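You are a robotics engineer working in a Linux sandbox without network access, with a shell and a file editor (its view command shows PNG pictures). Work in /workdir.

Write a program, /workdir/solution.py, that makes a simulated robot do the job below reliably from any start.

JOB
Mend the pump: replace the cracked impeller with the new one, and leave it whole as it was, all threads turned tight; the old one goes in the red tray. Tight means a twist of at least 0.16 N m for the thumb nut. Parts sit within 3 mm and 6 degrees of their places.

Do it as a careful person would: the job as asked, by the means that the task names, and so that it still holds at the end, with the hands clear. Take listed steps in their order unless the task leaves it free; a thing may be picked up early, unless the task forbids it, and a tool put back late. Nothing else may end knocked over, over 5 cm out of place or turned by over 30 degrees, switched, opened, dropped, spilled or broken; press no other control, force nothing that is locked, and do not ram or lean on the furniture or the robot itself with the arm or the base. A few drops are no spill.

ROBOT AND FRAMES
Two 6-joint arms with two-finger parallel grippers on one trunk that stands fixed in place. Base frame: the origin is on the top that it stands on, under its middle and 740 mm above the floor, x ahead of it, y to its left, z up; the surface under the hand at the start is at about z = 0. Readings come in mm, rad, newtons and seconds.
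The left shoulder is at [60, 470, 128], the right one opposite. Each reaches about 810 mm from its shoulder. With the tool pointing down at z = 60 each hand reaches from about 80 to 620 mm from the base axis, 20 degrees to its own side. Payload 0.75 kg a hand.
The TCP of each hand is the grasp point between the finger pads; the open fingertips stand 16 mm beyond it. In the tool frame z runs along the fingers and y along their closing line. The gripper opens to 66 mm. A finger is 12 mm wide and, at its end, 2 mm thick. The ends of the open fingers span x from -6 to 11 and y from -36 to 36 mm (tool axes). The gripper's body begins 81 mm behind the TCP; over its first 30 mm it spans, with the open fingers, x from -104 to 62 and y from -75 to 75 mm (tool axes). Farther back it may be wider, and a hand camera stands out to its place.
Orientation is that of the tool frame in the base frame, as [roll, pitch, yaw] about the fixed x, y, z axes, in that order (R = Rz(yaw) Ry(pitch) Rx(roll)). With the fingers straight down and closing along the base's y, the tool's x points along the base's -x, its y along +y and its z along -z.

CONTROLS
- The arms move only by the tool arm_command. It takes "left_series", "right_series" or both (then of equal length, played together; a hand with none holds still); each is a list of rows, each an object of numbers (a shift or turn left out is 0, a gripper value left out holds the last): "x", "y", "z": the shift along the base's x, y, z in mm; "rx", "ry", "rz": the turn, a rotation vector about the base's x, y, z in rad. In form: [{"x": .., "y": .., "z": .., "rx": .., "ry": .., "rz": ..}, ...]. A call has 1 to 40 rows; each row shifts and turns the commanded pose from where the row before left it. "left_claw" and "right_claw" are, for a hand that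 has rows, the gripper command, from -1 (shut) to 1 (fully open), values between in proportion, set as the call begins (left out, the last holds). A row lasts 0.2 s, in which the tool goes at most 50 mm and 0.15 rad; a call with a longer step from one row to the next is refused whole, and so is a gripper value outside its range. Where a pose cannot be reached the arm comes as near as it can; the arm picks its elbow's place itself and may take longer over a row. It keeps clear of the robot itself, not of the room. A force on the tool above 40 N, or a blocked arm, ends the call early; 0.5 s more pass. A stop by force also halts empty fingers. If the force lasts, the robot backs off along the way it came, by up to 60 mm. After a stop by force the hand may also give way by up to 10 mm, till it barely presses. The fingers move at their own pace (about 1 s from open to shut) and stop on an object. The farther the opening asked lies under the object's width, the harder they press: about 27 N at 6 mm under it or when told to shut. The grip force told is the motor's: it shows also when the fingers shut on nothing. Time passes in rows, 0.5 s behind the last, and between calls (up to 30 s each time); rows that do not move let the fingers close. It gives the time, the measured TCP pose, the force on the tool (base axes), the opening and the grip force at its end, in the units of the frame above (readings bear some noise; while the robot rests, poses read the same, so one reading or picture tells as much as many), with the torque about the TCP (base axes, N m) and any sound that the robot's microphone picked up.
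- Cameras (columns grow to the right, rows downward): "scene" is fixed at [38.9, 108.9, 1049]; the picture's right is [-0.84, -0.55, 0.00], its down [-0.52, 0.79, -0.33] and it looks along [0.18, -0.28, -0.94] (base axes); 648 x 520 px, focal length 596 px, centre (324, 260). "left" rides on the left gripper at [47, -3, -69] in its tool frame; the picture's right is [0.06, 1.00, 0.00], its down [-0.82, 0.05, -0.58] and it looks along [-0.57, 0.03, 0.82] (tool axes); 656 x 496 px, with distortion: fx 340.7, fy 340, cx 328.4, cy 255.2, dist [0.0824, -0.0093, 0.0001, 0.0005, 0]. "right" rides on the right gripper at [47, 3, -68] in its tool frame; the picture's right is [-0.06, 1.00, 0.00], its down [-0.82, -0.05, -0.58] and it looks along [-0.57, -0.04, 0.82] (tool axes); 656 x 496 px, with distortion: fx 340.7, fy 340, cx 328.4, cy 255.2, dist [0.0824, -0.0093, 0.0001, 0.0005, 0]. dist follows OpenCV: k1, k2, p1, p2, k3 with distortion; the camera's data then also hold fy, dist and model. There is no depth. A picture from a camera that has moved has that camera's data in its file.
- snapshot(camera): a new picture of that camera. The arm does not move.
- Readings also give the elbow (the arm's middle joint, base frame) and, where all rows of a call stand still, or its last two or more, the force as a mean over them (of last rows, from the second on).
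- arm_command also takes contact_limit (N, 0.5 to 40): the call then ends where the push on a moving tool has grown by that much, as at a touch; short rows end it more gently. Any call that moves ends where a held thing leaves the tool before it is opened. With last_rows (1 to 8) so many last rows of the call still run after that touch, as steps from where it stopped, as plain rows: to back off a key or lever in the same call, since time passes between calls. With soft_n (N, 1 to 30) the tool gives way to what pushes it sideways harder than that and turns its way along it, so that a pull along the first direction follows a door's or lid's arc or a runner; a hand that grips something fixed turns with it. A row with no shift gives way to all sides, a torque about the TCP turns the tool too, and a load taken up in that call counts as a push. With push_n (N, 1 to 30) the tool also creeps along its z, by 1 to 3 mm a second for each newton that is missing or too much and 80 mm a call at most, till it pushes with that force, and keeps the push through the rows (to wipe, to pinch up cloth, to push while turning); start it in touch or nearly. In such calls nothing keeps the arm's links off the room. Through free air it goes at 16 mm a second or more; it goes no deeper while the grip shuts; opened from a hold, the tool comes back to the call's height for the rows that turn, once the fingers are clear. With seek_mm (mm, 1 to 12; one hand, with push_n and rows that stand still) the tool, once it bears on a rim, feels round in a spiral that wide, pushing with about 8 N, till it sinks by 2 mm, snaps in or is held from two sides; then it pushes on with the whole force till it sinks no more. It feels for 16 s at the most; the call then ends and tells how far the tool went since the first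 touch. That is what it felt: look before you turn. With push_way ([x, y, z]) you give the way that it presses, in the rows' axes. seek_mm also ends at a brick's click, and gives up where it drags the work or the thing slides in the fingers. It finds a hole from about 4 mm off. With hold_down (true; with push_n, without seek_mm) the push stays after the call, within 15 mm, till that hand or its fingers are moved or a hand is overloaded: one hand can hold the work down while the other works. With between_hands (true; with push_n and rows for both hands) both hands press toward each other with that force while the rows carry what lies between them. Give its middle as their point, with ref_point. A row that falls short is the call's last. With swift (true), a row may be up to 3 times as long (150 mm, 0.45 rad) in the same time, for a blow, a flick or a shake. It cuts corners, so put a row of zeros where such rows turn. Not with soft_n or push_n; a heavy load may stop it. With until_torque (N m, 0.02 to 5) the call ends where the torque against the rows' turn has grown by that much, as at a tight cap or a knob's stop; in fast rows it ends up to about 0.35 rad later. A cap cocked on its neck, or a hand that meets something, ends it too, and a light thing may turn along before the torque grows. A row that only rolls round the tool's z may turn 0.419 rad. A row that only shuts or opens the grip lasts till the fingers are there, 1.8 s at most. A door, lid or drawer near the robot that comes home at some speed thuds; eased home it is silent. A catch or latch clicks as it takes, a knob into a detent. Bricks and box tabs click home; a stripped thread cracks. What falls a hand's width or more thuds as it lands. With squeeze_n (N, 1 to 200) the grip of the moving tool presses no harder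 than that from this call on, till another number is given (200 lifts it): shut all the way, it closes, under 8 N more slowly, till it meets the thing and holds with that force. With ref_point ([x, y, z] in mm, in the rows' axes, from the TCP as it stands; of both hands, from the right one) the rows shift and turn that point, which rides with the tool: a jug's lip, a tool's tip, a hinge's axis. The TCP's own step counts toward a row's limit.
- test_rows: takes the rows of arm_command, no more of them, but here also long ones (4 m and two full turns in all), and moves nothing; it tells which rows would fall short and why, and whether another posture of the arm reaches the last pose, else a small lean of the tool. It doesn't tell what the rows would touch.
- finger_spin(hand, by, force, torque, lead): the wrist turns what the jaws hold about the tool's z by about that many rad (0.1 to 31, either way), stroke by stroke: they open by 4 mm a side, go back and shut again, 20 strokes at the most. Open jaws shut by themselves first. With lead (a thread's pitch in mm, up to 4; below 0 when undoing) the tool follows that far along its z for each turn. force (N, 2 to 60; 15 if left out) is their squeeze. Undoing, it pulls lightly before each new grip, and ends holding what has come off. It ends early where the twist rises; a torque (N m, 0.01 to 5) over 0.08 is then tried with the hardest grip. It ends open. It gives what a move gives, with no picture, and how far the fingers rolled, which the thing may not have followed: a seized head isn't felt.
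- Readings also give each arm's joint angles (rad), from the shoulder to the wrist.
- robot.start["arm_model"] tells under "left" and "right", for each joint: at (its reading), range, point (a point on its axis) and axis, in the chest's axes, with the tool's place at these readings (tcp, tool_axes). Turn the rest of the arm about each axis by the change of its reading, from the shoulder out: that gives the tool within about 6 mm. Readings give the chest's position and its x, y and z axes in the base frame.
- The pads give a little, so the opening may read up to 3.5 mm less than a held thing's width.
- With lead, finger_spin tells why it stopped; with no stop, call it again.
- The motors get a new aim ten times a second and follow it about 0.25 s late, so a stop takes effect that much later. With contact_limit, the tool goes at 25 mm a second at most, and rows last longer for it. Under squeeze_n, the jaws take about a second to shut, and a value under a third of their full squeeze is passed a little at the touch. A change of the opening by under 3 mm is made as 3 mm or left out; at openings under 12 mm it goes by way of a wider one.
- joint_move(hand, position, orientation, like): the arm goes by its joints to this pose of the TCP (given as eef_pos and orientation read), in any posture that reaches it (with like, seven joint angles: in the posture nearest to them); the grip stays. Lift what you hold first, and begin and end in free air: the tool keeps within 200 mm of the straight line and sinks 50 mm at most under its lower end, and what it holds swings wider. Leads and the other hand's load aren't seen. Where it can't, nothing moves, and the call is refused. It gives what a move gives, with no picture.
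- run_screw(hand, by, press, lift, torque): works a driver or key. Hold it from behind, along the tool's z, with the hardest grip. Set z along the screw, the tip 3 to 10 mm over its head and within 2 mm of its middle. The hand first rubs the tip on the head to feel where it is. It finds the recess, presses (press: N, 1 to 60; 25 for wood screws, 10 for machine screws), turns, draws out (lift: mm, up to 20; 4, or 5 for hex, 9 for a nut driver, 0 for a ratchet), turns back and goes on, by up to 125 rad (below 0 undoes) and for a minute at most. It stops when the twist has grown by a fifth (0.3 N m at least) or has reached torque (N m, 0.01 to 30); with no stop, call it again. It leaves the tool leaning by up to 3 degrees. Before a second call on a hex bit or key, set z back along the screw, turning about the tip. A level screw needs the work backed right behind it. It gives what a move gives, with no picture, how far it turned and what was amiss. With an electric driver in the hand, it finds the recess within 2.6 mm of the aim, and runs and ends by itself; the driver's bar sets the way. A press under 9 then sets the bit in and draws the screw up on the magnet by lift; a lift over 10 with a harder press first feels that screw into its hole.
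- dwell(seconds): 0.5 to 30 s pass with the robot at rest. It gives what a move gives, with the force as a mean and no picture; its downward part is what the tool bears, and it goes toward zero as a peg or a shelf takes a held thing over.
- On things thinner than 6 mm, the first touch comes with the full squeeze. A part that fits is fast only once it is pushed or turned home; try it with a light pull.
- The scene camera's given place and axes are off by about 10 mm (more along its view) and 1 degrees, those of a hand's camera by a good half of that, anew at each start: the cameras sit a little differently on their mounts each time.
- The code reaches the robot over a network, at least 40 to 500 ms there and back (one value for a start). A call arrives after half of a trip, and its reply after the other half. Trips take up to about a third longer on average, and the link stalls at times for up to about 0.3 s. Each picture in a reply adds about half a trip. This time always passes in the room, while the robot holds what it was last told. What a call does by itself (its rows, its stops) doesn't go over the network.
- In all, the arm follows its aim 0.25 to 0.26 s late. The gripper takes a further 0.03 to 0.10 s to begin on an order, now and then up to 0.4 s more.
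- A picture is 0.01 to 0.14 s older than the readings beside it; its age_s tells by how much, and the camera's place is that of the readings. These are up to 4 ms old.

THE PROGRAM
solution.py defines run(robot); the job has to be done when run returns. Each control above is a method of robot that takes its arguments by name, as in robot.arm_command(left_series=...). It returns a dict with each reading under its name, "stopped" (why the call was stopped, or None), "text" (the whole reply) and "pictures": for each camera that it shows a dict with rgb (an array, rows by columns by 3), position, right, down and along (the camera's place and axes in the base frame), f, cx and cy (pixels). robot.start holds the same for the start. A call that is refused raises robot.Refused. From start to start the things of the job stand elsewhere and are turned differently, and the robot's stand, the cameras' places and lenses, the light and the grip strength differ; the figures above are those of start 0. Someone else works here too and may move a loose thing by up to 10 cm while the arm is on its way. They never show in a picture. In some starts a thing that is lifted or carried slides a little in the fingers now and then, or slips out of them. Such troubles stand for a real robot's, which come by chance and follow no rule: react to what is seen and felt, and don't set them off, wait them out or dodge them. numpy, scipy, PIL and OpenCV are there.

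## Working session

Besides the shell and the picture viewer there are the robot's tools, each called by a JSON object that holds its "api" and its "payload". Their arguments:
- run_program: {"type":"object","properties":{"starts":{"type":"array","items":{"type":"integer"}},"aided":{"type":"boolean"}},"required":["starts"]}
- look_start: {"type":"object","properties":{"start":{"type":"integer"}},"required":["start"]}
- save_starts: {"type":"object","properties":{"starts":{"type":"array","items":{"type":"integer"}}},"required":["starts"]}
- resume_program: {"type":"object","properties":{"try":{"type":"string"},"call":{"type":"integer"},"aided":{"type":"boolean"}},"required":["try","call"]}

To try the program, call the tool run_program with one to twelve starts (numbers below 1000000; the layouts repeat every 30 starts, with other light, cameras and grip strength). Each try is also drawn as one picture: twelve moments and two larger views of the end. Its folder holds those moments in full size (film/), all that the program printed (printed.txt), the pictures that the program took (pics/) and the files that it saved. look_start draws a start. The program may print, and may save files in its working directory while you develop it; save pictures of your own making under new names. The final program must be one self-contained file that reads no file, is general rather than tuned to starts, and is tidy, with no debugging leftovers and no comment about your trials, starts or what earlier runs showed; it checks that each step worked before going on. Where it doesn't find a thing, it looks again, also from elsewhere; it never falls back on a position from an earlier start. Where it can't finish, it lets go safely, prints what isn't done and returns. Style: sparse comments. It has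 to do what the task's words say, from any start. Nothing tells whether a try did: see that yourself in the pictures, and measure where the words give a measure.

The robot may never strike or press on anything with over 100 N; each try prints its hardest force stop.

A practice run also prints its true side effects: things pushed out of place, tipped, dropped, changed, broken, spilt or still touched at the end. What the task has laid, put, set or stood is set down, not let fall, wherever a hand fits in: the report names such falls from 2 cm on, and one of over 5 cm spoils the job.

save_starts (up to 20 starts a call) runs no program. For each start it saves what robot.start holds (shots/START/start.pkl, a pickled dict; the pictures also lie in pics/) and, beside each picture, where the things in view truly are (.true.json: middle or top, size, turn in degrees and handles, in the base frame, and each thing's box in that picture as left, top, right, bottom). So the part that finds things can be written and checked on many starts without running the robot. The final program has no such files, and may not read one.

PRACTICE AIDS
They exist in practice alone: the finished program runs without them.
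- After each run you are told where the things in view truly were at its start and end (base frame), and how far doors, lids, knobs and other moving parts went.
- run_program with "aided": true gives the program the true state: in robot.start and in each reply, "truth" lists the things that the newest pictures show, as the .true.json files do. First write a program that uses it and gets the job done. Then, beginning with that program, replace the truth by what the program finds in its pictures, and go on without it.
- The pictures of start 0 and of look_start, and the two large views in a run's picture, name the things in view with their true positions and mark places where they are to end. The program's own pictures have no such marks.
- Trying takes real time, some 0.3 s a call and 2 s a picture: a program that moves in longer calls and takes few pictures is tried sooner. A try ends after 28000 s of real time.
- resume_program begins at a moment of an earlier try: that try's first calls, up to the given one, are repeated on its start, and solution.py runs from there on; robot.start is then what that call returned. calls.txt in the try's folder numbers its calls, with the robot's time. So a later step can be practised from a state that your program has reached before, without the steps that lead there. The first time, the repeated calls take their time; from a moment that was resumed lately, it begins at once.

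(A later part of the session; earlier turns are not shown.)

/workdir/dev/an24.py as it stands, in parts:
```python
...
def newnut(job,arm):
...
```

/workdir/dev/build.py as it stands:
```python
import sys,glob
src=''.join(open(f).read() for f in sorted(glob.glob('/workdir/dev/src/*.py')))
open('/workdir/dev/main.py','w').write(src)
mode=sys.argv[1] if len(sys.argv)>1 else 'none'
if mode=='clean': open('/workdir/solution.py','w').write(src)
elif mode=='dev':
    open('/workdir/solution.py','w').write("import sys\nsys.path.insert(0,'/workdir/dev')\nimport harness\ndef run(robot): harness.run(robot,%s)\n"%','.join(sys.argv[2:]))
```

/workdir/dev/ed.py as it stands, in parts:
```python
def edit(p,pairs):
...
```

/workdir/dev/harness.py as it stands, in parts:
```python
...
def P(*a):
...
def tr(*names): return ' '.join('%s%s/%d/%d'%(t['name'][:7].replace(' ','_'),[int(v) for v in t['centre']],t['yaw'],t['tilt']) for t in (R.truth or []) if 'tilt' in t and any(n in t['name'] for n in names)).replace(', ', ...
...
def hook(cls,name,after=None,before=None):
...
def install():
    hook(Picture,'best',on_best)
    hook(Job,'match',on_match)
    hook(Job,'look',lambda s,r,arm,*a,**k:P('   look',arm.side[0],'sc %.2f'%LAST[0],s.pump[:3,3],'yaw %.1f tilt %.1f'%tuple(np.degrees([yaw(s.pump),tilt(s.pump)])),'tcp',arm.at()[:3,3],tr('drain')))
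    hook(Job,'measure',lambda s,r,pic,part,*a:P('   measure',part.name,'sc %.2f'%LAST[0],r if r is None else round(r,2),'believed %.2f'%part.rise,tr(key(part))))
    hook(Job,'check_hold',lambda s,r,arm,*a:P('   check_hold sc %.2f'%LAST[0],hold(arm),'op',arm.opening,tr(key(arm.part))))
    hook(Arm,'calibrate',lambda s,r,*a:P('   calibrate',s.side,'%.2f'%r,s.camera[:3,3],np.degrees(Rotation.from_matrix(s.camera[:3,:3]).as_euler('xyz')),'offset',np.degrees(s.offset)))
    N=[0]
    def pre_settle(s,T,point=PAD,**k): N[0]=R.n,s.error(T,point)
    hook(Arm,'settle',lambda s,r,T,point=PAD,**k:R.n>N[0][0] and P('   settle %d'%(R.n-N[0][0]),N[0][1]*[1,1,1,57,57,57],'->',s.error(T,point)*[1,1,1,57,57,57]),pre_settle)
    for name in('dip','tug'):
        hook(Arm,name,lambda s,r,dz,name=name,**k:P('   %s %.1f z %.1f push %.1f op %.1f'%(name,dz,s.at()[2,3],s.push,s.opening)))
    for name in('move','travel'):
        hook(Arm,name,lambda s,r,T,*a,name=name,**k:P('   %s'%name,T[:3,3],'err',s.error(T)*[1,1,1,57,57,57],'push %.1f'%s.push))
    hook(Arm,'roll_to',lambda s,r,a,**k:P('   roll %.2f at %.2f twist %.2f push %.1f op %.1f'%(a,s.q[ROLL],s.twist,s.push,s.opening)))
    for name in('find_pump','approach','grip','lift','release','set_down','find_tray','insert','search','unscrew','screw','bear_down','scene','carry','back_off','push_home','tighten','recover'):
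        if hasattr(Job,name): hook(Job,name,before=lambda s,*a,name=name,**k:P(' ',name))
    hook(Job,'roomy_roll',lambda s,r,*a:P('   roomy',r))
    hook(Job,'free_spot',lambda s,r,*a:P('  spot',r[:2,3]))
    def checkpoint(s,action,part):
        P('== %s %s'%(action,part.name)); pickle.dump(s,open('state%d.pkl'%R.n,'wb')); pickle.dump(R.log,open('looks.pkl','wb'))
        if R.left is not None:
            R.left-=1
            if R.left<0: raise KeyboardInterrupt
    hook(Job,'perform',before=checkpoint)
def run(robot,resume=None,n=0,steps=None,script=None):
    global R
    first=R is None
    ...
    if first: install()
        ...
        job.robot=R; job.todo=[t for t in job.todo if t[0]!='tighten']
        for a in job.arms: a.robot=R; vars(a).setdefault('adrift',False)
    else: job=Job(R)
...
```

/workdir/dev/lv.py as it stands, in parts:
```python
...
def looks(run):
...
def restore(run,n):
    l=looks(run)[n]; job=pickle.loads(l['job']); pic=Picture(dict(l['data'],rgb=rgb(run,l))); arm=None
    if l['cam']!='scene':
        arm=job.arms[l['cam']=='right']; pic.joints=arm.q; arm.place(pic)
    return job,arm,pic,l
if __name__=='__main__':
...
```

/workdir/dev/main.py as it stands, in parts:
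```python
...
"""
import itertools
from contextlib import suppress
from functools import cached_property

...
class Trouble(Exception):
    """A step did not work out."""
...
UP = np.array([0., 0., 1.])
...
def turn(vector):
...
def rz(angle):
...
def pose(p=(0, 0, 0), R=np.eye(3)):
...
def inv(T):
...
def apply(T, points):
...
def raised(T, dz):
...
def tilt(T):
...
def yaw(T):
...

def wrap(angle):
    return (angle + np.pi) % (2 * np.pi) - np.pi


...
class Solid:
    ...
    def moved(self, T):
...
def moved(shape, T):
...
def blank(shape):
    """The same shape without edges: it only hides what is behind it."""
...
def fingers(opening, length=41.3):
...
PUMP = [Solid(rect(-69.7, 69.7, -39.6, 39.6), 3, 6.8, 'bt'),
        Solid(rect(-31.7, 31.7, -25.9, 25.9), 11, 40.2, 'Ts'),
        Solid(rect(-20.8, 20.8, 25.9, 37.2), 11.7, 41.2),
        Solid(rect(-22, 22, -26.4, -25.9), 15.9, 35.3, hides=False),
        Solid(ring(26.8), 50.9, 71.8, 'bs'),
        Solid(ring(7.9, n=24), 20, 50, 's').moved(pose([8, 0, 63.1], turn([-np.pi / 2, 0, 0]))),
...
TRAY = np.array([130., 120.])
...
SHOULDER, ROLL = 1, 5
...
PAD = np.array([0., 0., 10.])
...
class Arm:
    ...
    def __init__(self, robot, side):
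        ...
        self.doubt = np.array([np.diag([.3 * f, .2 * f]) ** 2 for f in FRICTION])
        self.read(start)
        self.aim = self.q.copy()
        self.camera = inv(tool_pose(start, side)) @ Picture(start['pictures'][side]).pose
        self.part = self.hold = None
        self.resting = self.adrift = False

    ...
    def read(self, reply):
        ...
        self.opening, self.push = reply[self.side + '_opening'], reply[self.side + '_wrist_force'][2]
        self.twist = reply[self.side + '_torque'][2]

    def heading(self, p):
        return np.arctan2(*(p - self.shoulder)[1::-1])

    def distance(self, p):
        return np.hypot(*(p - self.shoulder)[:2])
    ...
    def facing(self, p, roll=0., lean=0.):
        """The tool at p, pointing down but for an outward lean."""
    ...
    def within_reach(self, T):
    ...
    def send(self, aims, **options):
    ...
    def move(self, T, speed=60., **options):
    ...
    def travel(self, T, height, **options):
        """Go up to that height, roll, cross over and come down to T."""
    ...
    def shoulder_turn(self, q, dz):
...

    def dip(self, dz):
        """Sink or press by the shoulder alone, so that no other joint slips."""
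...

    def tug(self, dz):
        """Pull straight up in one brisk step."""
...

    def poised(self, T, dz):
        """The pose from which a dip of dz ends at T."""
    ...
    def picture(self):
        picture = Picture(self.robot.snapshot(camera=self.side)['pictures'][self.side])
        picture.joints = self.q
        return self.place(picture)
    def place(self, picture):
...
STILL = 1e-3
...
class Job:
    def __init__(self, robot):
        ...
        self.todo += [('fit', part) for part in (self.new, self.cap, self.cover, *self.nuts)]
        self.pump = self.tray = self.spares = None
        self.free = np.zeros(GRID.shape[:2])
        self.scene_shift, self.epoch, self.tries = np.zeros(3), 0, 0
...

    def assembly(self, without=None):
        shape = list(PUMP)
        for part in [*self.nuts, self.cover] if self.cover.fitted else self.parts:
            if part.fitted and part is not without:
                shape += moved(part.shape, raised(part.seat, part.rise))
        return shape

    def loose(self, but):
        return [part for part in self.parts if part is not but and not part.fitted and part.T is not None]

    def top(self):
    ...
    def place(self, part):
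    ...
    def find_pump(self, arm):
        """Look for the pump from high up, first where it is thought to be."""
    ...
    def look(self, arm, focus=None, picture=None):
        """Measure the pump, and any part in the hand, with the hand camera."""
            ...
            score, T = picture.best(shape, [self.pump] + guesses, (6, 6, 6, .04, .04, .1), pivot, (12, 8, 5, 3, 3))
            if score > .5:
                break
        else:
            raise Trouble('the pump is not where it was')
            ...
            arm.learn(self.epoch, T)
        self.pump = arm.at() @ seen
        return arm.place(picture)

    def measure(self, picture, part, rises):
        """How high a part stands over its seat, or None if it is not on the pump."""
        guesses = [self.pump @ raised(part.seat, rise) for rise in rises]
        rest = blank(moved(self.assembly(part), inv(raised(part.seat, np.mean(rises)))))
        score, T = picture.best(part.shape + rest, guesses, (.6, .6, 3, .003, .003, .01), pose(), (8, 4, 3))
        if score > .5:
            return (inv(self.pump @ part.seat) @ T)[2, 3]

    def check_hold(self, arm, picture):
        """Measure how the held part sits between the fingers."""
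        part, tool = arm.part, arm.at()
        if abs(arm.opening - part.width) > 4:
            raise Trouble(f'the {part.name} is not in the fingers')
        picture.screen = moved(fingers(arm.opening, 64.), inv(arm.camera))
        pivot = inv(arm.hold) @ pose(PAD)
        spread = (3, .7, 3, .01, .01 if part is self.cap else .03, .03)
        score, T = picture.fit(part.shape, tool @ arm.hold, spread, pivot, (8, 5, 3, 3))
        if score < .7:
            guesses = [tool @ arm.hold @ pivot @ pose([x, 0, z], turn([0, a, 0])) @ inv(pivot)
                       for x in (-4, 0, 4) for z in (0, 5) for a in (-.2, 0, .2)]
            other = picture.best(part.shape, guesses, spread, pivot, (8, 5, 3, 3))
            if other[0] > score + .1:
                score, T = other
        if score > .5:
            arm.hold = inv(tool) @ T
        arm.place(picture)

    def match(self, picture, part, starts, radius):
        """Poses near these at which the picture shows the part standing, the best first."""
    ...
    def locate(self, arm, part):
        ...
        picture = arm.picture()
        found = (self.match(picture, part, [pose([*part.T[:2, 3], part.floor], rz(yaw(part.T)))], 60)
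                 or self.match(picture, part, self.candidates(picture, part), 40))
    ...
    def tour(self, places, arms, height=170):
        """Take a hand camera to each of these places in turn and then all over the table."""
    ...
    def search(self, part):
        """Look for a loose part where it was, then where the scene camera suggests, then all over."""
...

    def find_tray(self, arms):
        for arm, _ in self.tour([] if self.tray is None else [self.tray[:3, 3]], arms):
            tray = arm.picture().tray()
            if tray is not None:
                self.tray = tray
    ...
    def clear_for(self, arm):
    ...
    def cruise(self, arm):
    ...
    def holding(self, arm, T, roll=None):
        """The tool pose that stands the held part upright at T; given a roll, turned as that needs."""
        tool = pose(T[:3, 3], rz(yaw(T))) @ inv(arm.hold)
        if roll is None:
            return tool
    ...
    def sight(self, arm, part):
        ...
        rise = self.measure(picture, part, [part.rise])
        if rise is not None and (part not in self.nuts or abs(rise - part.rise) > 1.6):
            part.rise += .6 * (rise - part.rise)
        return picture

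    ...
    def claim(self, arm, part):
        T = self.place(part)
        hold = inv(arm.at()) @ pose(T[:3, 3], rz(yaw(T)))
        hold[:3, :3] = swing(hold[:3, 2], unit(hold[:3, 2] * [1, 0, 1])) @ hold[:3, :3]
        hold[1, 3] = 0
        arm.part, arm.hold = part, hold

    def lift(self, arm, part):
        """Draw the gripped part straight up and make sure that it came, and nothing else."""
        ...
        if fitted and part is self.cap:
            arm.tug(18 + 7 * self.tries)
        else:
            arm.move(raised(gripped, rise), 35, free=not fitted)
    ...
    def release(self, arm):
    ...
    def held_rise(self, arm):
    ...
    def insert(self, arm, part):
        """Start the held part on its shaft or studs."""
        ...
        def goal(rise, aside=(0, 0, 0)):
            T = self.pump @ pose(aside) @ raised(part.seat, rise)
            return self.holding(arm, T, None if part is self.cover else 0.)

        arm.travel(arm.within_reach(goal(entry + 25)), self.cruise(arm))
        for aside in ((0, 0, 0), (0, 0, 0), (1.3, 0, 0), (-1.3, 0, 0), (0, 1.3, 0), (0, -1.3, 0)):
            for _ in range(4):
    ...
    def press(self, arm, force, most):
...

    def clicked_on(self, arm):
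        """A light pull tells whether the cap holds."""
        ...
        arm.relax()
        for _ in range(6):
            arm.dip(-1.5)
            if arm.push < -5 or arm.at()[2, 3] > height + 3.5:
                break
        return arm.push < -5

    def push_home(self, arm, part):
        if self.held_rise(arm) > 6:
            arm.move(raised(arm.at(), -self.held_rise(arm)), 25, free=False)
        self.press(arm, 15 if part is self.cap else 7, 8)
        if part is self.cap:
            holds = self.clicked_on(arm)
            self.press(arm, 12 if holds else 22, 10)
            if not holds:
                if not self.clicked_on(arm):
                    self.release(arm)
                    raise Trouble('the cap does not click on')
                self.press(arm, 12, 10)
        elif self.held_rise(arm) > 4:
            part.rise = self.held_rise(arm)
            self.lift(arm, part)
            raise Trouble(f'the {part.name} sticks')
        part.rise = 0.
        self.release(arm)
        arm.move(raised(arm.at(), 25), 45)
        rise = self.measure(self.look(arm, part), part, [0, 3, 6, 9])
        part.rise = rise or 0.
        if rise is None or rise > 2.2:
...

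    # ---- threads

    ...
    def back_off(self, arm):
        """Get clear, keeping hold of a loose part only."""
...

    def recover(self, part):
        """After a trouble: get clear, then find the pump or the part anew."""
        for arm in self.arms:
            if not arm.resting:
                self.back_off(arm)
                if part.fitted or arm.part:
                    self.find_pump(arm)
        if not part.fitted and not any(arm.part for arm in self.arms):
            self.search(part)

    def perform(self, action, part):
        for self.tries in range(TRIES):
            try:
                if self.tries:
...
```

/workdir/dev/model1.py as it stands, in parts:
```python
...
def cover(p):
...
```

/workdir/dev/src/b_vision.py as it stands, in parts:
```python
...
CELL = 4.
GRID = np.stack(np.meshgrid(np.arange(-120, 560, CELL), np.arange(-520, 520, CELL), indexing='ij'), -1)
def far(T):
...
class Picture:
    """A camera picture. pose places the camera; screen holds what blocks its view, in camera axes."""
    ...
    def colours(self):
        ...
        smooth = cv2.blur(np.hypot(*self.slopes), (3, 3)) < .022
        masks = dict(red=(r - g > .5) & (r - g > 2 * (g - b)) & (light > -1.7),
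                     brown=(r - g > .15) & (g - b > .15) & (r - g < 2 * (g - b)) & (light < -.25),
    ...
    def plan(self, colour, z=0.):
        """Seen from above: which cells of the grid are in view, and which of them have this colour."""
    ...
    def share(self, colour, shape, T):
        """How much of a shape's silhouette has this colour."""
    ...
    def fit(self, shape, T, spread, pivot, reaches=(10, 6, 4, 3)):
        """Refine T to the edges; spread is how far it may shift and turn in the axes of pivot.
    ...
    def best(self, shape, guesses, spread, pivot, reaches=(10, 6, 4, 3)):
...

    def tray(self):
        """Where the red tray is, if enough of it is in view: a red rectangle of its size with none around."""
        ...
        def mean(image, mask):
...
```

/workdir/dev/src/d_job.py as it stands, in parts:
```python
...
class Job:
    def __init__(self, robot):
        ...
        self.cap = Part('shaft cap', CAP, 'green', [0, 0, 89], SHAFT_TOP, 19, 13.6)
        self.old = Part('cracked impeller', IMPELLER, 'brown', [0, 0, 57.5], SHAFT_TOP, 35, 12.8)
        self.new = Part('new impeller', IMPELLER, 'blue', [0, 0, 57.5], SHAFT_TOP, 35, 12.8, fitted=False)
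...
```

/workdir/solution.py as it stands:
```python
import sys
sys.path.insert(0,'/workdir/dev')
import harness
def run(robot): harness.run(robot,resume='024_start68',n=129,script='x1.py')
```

```bash
cd /workdir/dev && cat > an26.py <<'E'
from an24 import *
import collections,random
random.seed(0)
S=collections.defaultdict(list)
for r in runs:
    L=looks(r); seen=set()
    for n,l in L.items():
        s=l['stack']
        if ('approach' in s and 'sight' in s and 'look' in s) or ('push_home' in s and 'look' in s) or s[-3:-1]==['fit','look']:
            job,arm,pic,_=restore(r,n); act,part=job.todo[0]; key=(len(job.todo),'approach' in s)
            if key in seen or not part.fitted: continue
            seen.add(key); newnut(job,arm)
            job.look(arm,part,pic)
            for p in [part]+[q for q in job.parts if not q.fitted and q.seat[0,3]==part.seat[0,3] and q is not part]:
                rises=np.arange(0,p.pin-p.seat[2,3]+3,3) if p is not part else [part.rise]
                guesses=[job.pump@raised(p.seat,x) for x in rises]
                rest=blank(moved(job.assembly(p),inv(raised(p.seat,np.mean(rises)))))
                sc,T=pic.best(p.shape+rest,guesses,(.6,.6,3,.003,.003,.01),pose(),(8,4,3))
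                S[p.name,p is part,key[1]].append((sc,pic.share(p.colour,p.shape,T),(inv(job.pump@p.seat)@T)[2,3]))
for k,v in sorted(S.items()):
    v=np.array(v); print(k,len(v),*['%s %.2f..%.2f..%.2f'%(a,v[:,i].min(),np.median(v[:,i]),v[:,i].max()) for i,a in enumerate(('score','share','rise'))])
E
time python an26.py
```

```text
('cover', False, False) 26 score 0.16..0.20..0.24 share 0.14..0.20..0.28 rise -3.40..2.08..21.14
('cover', False, True) 28 score 0.17..0.21..0.24 share 0.00..0.00..0.26 rise -5.45..4.38..21.93
('cover', True, False) 13 score 0.71..0.80..0.87 share 0.21..0.22..0.23 rise -0.12..0.06..0.33
('cover', True, True) 13 score 0.74..0.86..0.92 share 0.19..0.21..0.27 rise -0.05..0.19..0.37
('cracked impeller', False, False) 39 score 0.50..0.66..1.00 share 0.00..0.00..0.00 rise -0.84..0.20..48.74
('cracked impeller', False, True) 2 score 0.78..0.81..0.85 share 0.00..0.00..0.00 rise -0.12..0.05..0.22
('cracked impeller', True, True) 13 score 0.51..0.65..0.74 share 0.83..0.87..0.92 rise -1.18..1.39..1.80
('new impeller', False, True) 39 score 0.52..0.68..1.00 share 0.00..0.00..0.57 rise -0.66..0.33..48.29
('new impeller', True, False) 13 score 0.44..0.64..0.75 share 0.84..0.88..0.91 rise -0.52..0.53..2.76
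('new impeller', True, True) 2 score 0.73..0.79..0.85 share 0.78..0.80..0.83 rise 1.51..2.18..2.85
('shaft cap', False, False) 13 score 0.33..0.54..0.65 share 0.00..0.00..0.00 rise -2.55..-0.68..2.17
('shaft cap', False, True) 15 score 0.38..0.51..0.76 share 0.00..0.00..0.00 rise -2.17..-0.40..6.60
('shaft cap', True, False) 13 score 0.79..0.88..0.98 share 0.82..0.86..0.89 rise -0.21..0.27..0.53
('shaft cap', True, True) 13 score 0.75..0.88..0.97 share 0.63..0.87..0.89 rise -0.18..0.51..0.78
('thumb nut', True, False) 24 score 0.80..0.90..0.97 share 0.96..0.98..0.99 rise -1.18..-0.14..0.72
('thumb nut', True, True) 27 score 0.02..0.91..0.99 share 0.05..0.97..0.99 rise -0.91..-0.31..10.15
real	0m52.252s
user	0m51.838s
sys	0m0.486s
```

```bash
cd /workdir; grep -h 'measure' runs/024_*/log.txt | grep -c . ; grep 'measure.*None' runs/024_*/log.txt | cut -c1-110 | grep -v start65; grep -h 'check_hold' runs/024_*/log.txt | awk '{print $5}' | sort -n | awk '{a[NR]=$1} END{print NR,a[1],a[5],a[10],a[20],a[40],a[int(NR/2)]}'; grep  'check_hold' runs/024_start60/log.txt | cut -c1-140 | sed -n 8,16p; python - <<'E'
import sys; sys.path.insert(0,'dev')
from lv import *
job,arm,pic,l=restore('24.65',299)
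for a in job.arms:
    for r in (-2.8,0,2.8):
        q=a.ik(a.facing([200,50,150],r),np.r_[a.q[:5],r]); print(a.side,r,q[ROLL].round(3).tolist(),np.round(a.offset[ROLL],3).tolist(),a.shift,a.limits[ROLL].tolist())
print(a.limits.round(2).tolist())
E
```

```text
497
runs/024_start60/log.txt:154  282    measure cracked impeller sc 0.50 None believed 1.08 cracked[167,-16,73]/-
332 0.37 0.54 0.59 0.66 0.70 0.78
141  263    check_hold sc 0.79 hold [-0.6 -0.  19.7] tilt 0.4 op 13.6 shaft_c[83,-152,76]/-126/0
158  287    check_hold sc 0.50 hold [-0.2  0.1 35.2] tilt -0.3 op 13.3 cracked[168,-15,115]/-135/1
166  298    check_hold sc 0.84 hold [-0.2 -0.1 43.5] tilt -1.6 op 12.9 cracked[249,-226,52]/-153/1
184  321    check_hold sc 0.88 hold [-0.5  0.3 35.6] tilt -0.5 op 14.0 new_imp[249,225,48]/173/1
186  325    check_hold sc 0.88 hold [-0.2  0.3 35.5] tilt -0.9 op 13.6 new_imp[164,-18,135]/146/1
194  332    check_hold sc 0.77 hold [-0.1  0.3 35.5] tilt -1.1 op 13.6 new_imp[168,-15,119]/147/2
196  333    check_hold sc 0.73 hold [-0.2  0.3 35.6] tilt -1.1 op 13.6 new_imp[167,-16,119]/147/2
199  335    check_hold sc 0.73 hold [-0.1  0.3 35.5] tilt -1.1 op 13.6 new_imp[167,-16,106]/146/1
237  385    check_hold sc 0.91 hold [-1.1 -0.  20.1] tilt 0.1 op 13.6 shaft_c[84,-151,33]/-126/0
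left -2.8 -2.708 -0.093 [0. 0. 0.] [-3.05433, 3.05433]
left 0 0.092 -0.093 [0. 0. 0.] [-3.05433, 3.05433]
left 2.8 2.892 -0.093 [0. 0. 0.] [-3.05433, 3.05433]
right -2.8 -2.809 -0.007 [  4. -20.   0.] [-3.05433, 3.05433]
right 0 -0.008 -0.007 [  4. -20.   0.] [-3.05433, 3.05433]
right 2.8 2.791 -0.007 [  4. -20.   0.] [-3.05433, 3.05433]
[[-3.05, 3.05], [-1.82, 1.22], [0.03, 3.11], [-3.05, 3.05], [-1.83, 2.2], [-3.05, 3.05]]
```

```bash
cd /workdir/dev && python - <<'E'
from ed import edit
edit('a_geometry.py',[("import itertools\n","import itertools\nimport re\n")])
edit('b_vision.py',[
("red=(r - g > .5) &","red=(r - g > .4) &"),
(("    def tray(self):",None),'''    def tray(self, last=None):
        """Where the red tray is: a red rectangle of its size with no red around. Less will do where it last was."""
        seen, red = self.plan('red', 10.)
        cells, best = np.moveaxis(np.mgrid[-30:31, -30:31], 0, -1) * CELL, (1.3, None)
        likely = np.zeros(seen.shape) if last is None else np.exp(-.5 * (far(last) / 12) ** 2)

        def mean(image, mask):
            return cv2.filter2D(np.float32(image), -1, np.float32(mask / mask.sum()), borderType=cv2.BORDER_CONSTANT)

        for angle in np.radians(np.arange(0, 180, 10)):
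            beyond = (abs(cells @ rz(angle)[:2, :2]) - TRAY / 2).max(2)
            inside, band = beyond < -3, (beyond > 3) & (beyond < 18)
            score = .4 * likely + sum(mean(np.where(good, 1, -2 * seen), mask) / (.85 * mean(seen, mask) + .15)
                                      for good, mask in ((red, inside), (seen & ~red, band)))
            score *= np.minimum(mean(red, inside), mean(seen, band)) > .4 - .3 * likely
            at = np.unravel_index(score.argmax(), score.shape)
            if score[at] > best[0]:
                best = score[at], pose([*GRID[at], 0], rz(angle))
        return best[1]
''')])
edit('c_arm.py',[
("        self.read(start)\n","        self.sounds = []\n        self.read(start)\n"),
("self.part = self.hold = None","self.part = self.hold = self.grasp = None"),
("        self.twist = reply[self.side + '_torque'][2]\n","""        self.twist = reply[self.side + '_torque'][2]
        self.listen(reply)

    def listen(self, reply):
        self.sounds += re.findall(r'\\b(pop|snap)\\b', reply['text'])
"""),
("""        return np.arctan2(*(p - self.shoulder)[1::-1])
""","""        return np.arctan2(*(p - self.shift - self.shoulder)[1::-1]) + self.offset[ROLL]
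"""),
(("    def dip(self, dz):","    def poised("),'''    def dip(self, dz, pace=4):
        """Sink or press by the shoulder alone, so that no other joint slips."""
        down = self.shoulder_turn(self.q, -dz)
        slack = self.q[SHOULDER] + self.lag[SHOULDER] @ [1, np.sign(down[SHOULDER])] - self.aim[SHOULDER]
        taut = self.aim + np.eye(6)[SHOULDER] * slack * (slack * down[SHOULDER] > 0)
        n = int(abs(dz) / pace) + 1
        self.send([taut + down * k / n for k in range(1, n + 1)])

'''),
("""        picture = Picture(self.robot.snapshot(camera=self.side)['pictures'][self.side])
""","""        reply = self.robot.snapshot(camera=self.side)
        self.listen(reply)
        picture = Picture(reply['pictures'][self.side])
"""),
])
edit('d_job.py',[
("        self.pump = self.tray = self.spares = None\n","        self.pump = self.tray = self.missing = None\n"),
(("    def assembly(self, without=None):","    def loose("),'''    def assembly(self, without=None):
        shape = list(PUMP)
        for part in [*self.nuts, self.cover] if self.cover.fitted else self.parts:
            if part is self.missing and part is not without:
                shape += blank(moved(part.shape, part.seat))
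            elif part.fitted and part is not without:
                shape += moved(part.shape, raised(part.seat, part.rise))
        return shape

'''),
("""        self.pump = arm.at() @ seen
        return arm.place(picture)
""","""        self.pump = arm.at() @ seen
        arm.place(picture)
        if focus and tilt(self.pump) < .07:
            level = upright(self.pump @ pivot) @ inv(pivot)
            agrees, T = picture.fit(shape, level, (3, 3, 1, STILL, STILL, .05), pivot, (6, 4, 3))
            if agrees > score - .1:
                self.pump = T
        return picture
"""),
("""        if score > .5:
            return (inv(self.pump @ part.seat) @ T)[2, 3]
""","""        if score > .38 and picture.share(part.colour, part.shape, T) > part.share:
            return (inv(self.pump @ part.seat) @ T)[2, 3]
"""),
(("    def check_hold(","    def match("),'''    def check_hold(self, arm, picture):
        """Measure how the held part sits between the fingers, and whether it has slid there."""
        part, tool = arm.part, arm.at()
        if abs(arm.opening - part.width) > 4:
            raise Trouble(f'the {part.name} is not in the fingers')
        picture.screen = moved(fingers(arm.opening, 64.), inv(arm.camera))
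        pivot, sway = inv(arm.grasp) @ pose(PAD), .01 if part is self.cap else .02
        score, T = picture.fit(part.shape, tool @ arm.grasp, (.7, .7, 1, .01, sway, .03), pivot, (6, 4, 3))
        if score < .72:
            slides = [tool @ arm.grasp @ pivot @ pose([x, 0, z], turn([0, a, 0])) @ inv(pivot)
                      for x in (-4, 0, 4) for z in (-4, 0, 4, 8) for a in (-.2, 0, .2)]
            other = picture.best(part.shape, slides, (1.5, .7, 1.5, .01, 2 * sway, .03), pivot, (8, 5, 3, 3))
            if other[0] > max(score + .12, .55):
                score, T = other
                arm.grasp = inv(tool) @ T
        if score > .45:
            arm.hold = inv(tool) @ T
        arm.place(picture)

'''),
("[pose([*part.T[:2, 3], part.floor], rz(yaw(part.T)))]","[raised(upright(part.T), part.floor - part.T[2, 3])]"),
("""    def find_tray(self, arms):
        for arm, _ in self.tour([] if self.tray is None else [self.tray[:3, 3]], arms):
            tray = arm.picture().tray()
""","""    def check_seat(self, part):
        \"\"\"Look whether a part is on the pump.\"\"\"
        seat = self.pump @ part.seat
        arm = min(self.arms, key=lambda arm: arm.distance(seat[:3, 3]))
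        self.clear_for(arm)
        arm.travel(arm.within_reach(arm.facing(apply(seat, UP * (part.grip + 55)))), self.cruise(arm))
        rise = self.measure(self.look(arm, part), part, np.arange(0, part.pin - part.seat[2, 3], 3))
        if rise is not None and not (part.fitted and abs(rise - part.rise) < 1.6):
            part.rise = max(rise, 0)
        part.fitted, self.missing = rise is not None, None

    def find_tray(self, arms):
        for arm, _ in self.tour([] if self.tray is None else [self.tray[:3, 3]], arms):
            tray = arm.picture().tray(self.tray)
"""),
("""        if rise is not None and (part not in self.nuts or abs(rise - part.rise) > 1.6):
            part.rise += .6 * (rise - part.rise)
""","""        if rise is None:
            raise Trouble(f'the {part.name} is not on the pump')
        if abs(rise - part.rise) > (1.6 if part in self.nuts else 3):
            part.rise += .6 * (rise - part.rise)
"""),
("""        T = self.place(part)
        hold = inv(arm.at()) @ pose(T[:3, 3], rz(yaw(T)))
""","""        hold = inv(arm.at()) @ upright(self.place(part))
"""),
("        arm.part, arm.hold = part, hold\n","        arm.part, arm.hold, arm.grasp = part, hold, hold\n"),
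("""        tool = pose(T[:3, 3], rz(yaw(T))) @ inv(arm.hold)
""","""        tool = upright(T) @ inv(arm.hold)
"""),
("            arm.tug(18 + 7 * self.tries)\n","            arm.dip(-18 - 7 * self.tries, pace=50)\n"),
("""            T = self.pump @ pose(aside) @ raised(part.seat, rise)
""","""            T = pose(arm.at()[:3, :3] @ aside) @ self.pump @ raised(part.seat, rise)
"""),
("for aside in ((0, 0, 0), (0, 0, 0), (1.3, 0, 0), (-1.3, 0, 0), (0, 1.3, 0), (0, -1.3, 0)):",
 "for aside in ((0, 0, 0), (0, 0, 0), (1.5, 0, 0), (-1.5, 0, 0), (0, 1.3, 0), (0, -1.3, 0)):"),
(("    def push_home(","    # ---- threads"),'''    def push_home(self, arm, part):
        if self.held_rise(arm) > 6:
            arm.move(raised(arm.at(), -self.held_rise(arm)), 25, free=False)
        self.press(arm, 15 if part is self.cap else 7, 8)
        if part is self.cap and arm.sounds[-1:] != ['snap']:
            self.press(arm, 26, 10)
            if arm.sounds[-1:] != ['snap'] and not self.holds(arm):
                raise Trouble('the cap does not click on')
        self.look(arm, part)
        part.rise = self.held_rise(arm)
        if part.rise > 4 and part is not self.cap:
            self.lift(arm, part)
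            raise Trouble(f'the {part.name} sticks')
        part.rise = 0.
        self.release(arm)
        arm.move(raised(arm.at(), 25), 45)
        rise = self.measure(self.look(arm, part), part, [0, 3, 6, 9])
        if rise is None or rise > (5.5 if part is self.new else 2.2):
            raise Trouble(f'the {part.name} is not on its seat')

'''),
("def clicked_on(self, arm):","def holds(self, arm):"),
("""        for _ in range(6):
            arm.dip(-1.5)
            if arm.push < -5 or arm.at()[2, 3] > height + 3.5:
                break
        return arm.push < -5
""","""        for _ in range(6):
            arm.dip(-1.5)
            if arm.push < -5 or arm.at()[2, 3] > height + 3.5:
                break
        fast = arm.push < -5
        self.press(arm, 7, 8)
        return fast
"""),
(("    def recover(self, part):","    def perform("),'''    def recover(self, part):
        """After a trouble: get clear, then find the pump and the part anew."""
        busy = [arm for arm in self.arms if not arm.resting]
        for arm in busy:
            self.back_off(arm)
        self.missing = None if any(arm.part for arm in self.arms) else part
        self.find_pump((busy or self.arms)[0])
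        if self.missing:
            self.check_seat(part)
            if not part.fitted:
                self.search(part)

'''),
])
edit('a_geometry.py',[("def wrap(angle):","def upright(T):\n    return pose(T[:3, 3], rz(yaw(T)))\n\n\ndef wrap(angle):")])
import re
s=open('harness.py').read()
s=s.replace("for name in('dip','tug'):","for name in('dip',):").replace("'recover'):","'recover','check_seat'):")
s=s.replace("    hook(Job,'roomy_roll'","    hook(Job,'held_rise',lambda s,r,arm:sys._getframe(2).f_code.co_name=='push_home' and P('   held_rise %.1f'%r))\n    hook(Picture,'tray',lambda s,r,*a:P('   tray',r if r is None else r[:2,3],tr('red tray')))\n    hook(Job,'roomy_roll'")
s=s.replace("vars(a).setdefault('adrift',False)","vars(a).setdefault('adrift',False); vars(a).setdefault('sounds',[]); vars(a).setdefault('grasp',a.hold)\n        vars(job).setdefault('missing',None)")
open('harness.py','w').write(s)
s=open('lv.py').read()
s=s.replace("arm=None\n","arm=None\n    vars(job).setdefault('missing',None)\n    for a in job.arms: vars(a).setdefault('grasp',a.hold)\n")
open('lv.py','w').write(s)
E
python build.py; sed -n '/def assembly/,/def loose/p' main.py; python - <<'E'
import sys; sys.path.insert(0,'/workdir/dev')
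from an24 import *
for r in runs:
    for n,l in looks(r).items():
        if 'find_tray' in l['stack']:
            job,arm,pic,_=restore(r,n); T=pic.tray(job.tray); T0=pic.tray()
            t=[x['centre'][:2] for x in l['truth'] if x['name']=='red tray' and 'centre' in x]
            print(r,n,bool(arm.part),None if job.tray is None else job.tray[:2,3],None if T is None else T[:2,3],None if T0 is None else T0[:2,3],t)
E
```

```text
    def assembly(self, without=None):
        shape = list(PUMP)
        for part in [*self.nuts, self.cover] if self.cover.fitted else self.parts:
            if part is self.missing and part is not without:
                shape += blank(moved(part.shape, part.seat))
            elif part.fitted and part is not without:
                shape += moved(part.shape, raised(part.seat, part.rise))
        return shape

    def loose(self, but):
24.60 149 False [ 236. -232.] [ 232. -236.] [ 232. -240.] [[219.0, -236.0]]
24.60 160 True [ 232. -240.] [ 232. -240.] None [[219.0, -236.0]]
24.60 162 True [ 232. -240.] [ 232. -236.] [ 236. -240.] [[219.0, -236.0]]
24.60 164 True [ 232. -240.] [ 232. -240.] [ 260. -228.] [[219.0, -236.0]]
24.61 162 False [  84. -156.] [  88. -156.] [  88. -156.] [[92.0, -146.0]]
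24.61 175 True [  88. -156.] [  88. -156.] [  88. -156.] [[92.0, -146.0]]
24.65 174 False [ 272. -236.] [ 276. -232.] [ 276. -232.] [[271.0, -223.0]]
24.65 188 True [ 276. -232.] [ 272. -232.] [ 272. -232.] [[271.0, -223.0]]
24.66 157 False [ 236. -208.] [ 236. -208.] [ 236. -208.] [[235.0, -200.0]]
24.66 171 True [ 236. -208.] [ 236. -212.] [ 232. -212.] [[235.0, -200.0]]
24.67 176 False [ 180. -268.] [ 176. -264.] [ 176. -264.] [[184.0, -260.0]]
24.67 187 True [ 176. -264.] [ 172. -268.] [ 172. -268.] [[184.0, -260.0]]
24.69 153 False [ 160. -264.] [ 156. -268.] [ 156. -268.] [[141.0, -269.0]]
24.69 164 True [ 156. -268.] [ 156. -268.] [ 156. -268.] [[141.0, -269.0]]
24.71 150 False [ 200. -224.] [ 196. -216.] [ 192. -216.] [[204.0, -211.0]]
24.71 161 True [ 192. -216.] [ 192. -216.] None [[204.0, -211.0]]
24.71 163 True [ 192. -216.] [ 188. -220.] None [[204.0, -211.0]]
24.71 165 True [ 192. -216.] [ 192. -216.] None [[204.0, -211.0]]
24.71 167 True [ 192. -216.] None None [[204.0, -211.0]]
24.71 169 True [ 192. -216.] [ 192. -216.] None [[204.0, -211.0]]
24.71 171 True [ 192. -216.] [ 196. -216.] [ 192. -220.] [[204.0, -211.0]]
24.12 150 False [ 164. -164.] [ 172. -156.] [ 172. -156.] [[167.0, -157.0]]
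24.12 166 True [ 172. -156.] [ 168. -160.] [ 168. -160.] [[167.0, -157.0]]
24.73 176 False [  64. -200.] [  60. -200.] [  60. -200.] [[74.0, -190.0]]
24.73 190 True [  60. -200.] [  60. -196.] [  60. -196.] [[74.0, -190.0]]
24.74 162 False [ 184. -260.] [ 188. -260.] [ 188. -260.] [[191.0, -265.0]]
24.74 174 True [ 188. -260.] [ 188. -260.] [ 188. -260.] [[191.0, -265.0]]
22.2 176 True [136. 184.] [136. 184.] [136. 184.] [[135.0, 172.0]]
22.10 177 True [  92. -280.] [  88. -280.] [  84. -280.] [[77.0, -275.0]]
22.18 162 True [ 188. -228.] [ 184. -224.] None [[184.0, -216.0]]
22.18 164 True [ 188. -228.] [ 184. -220.] [ 184. -224.] [[184.0, -216.0]]
```

```bash
cd /workdir && sed -i 's/SHAFT_TOP, 35, 12.8/SHAFT_TOP, 34, 12.8/' dev/src/d_job.py && python dev/build.py dev && cat solution.py
```

```text
import sys
sys.path.insert(0,'/workdir/dev')
import harness
def run(robot): harness.run(robot,)
```

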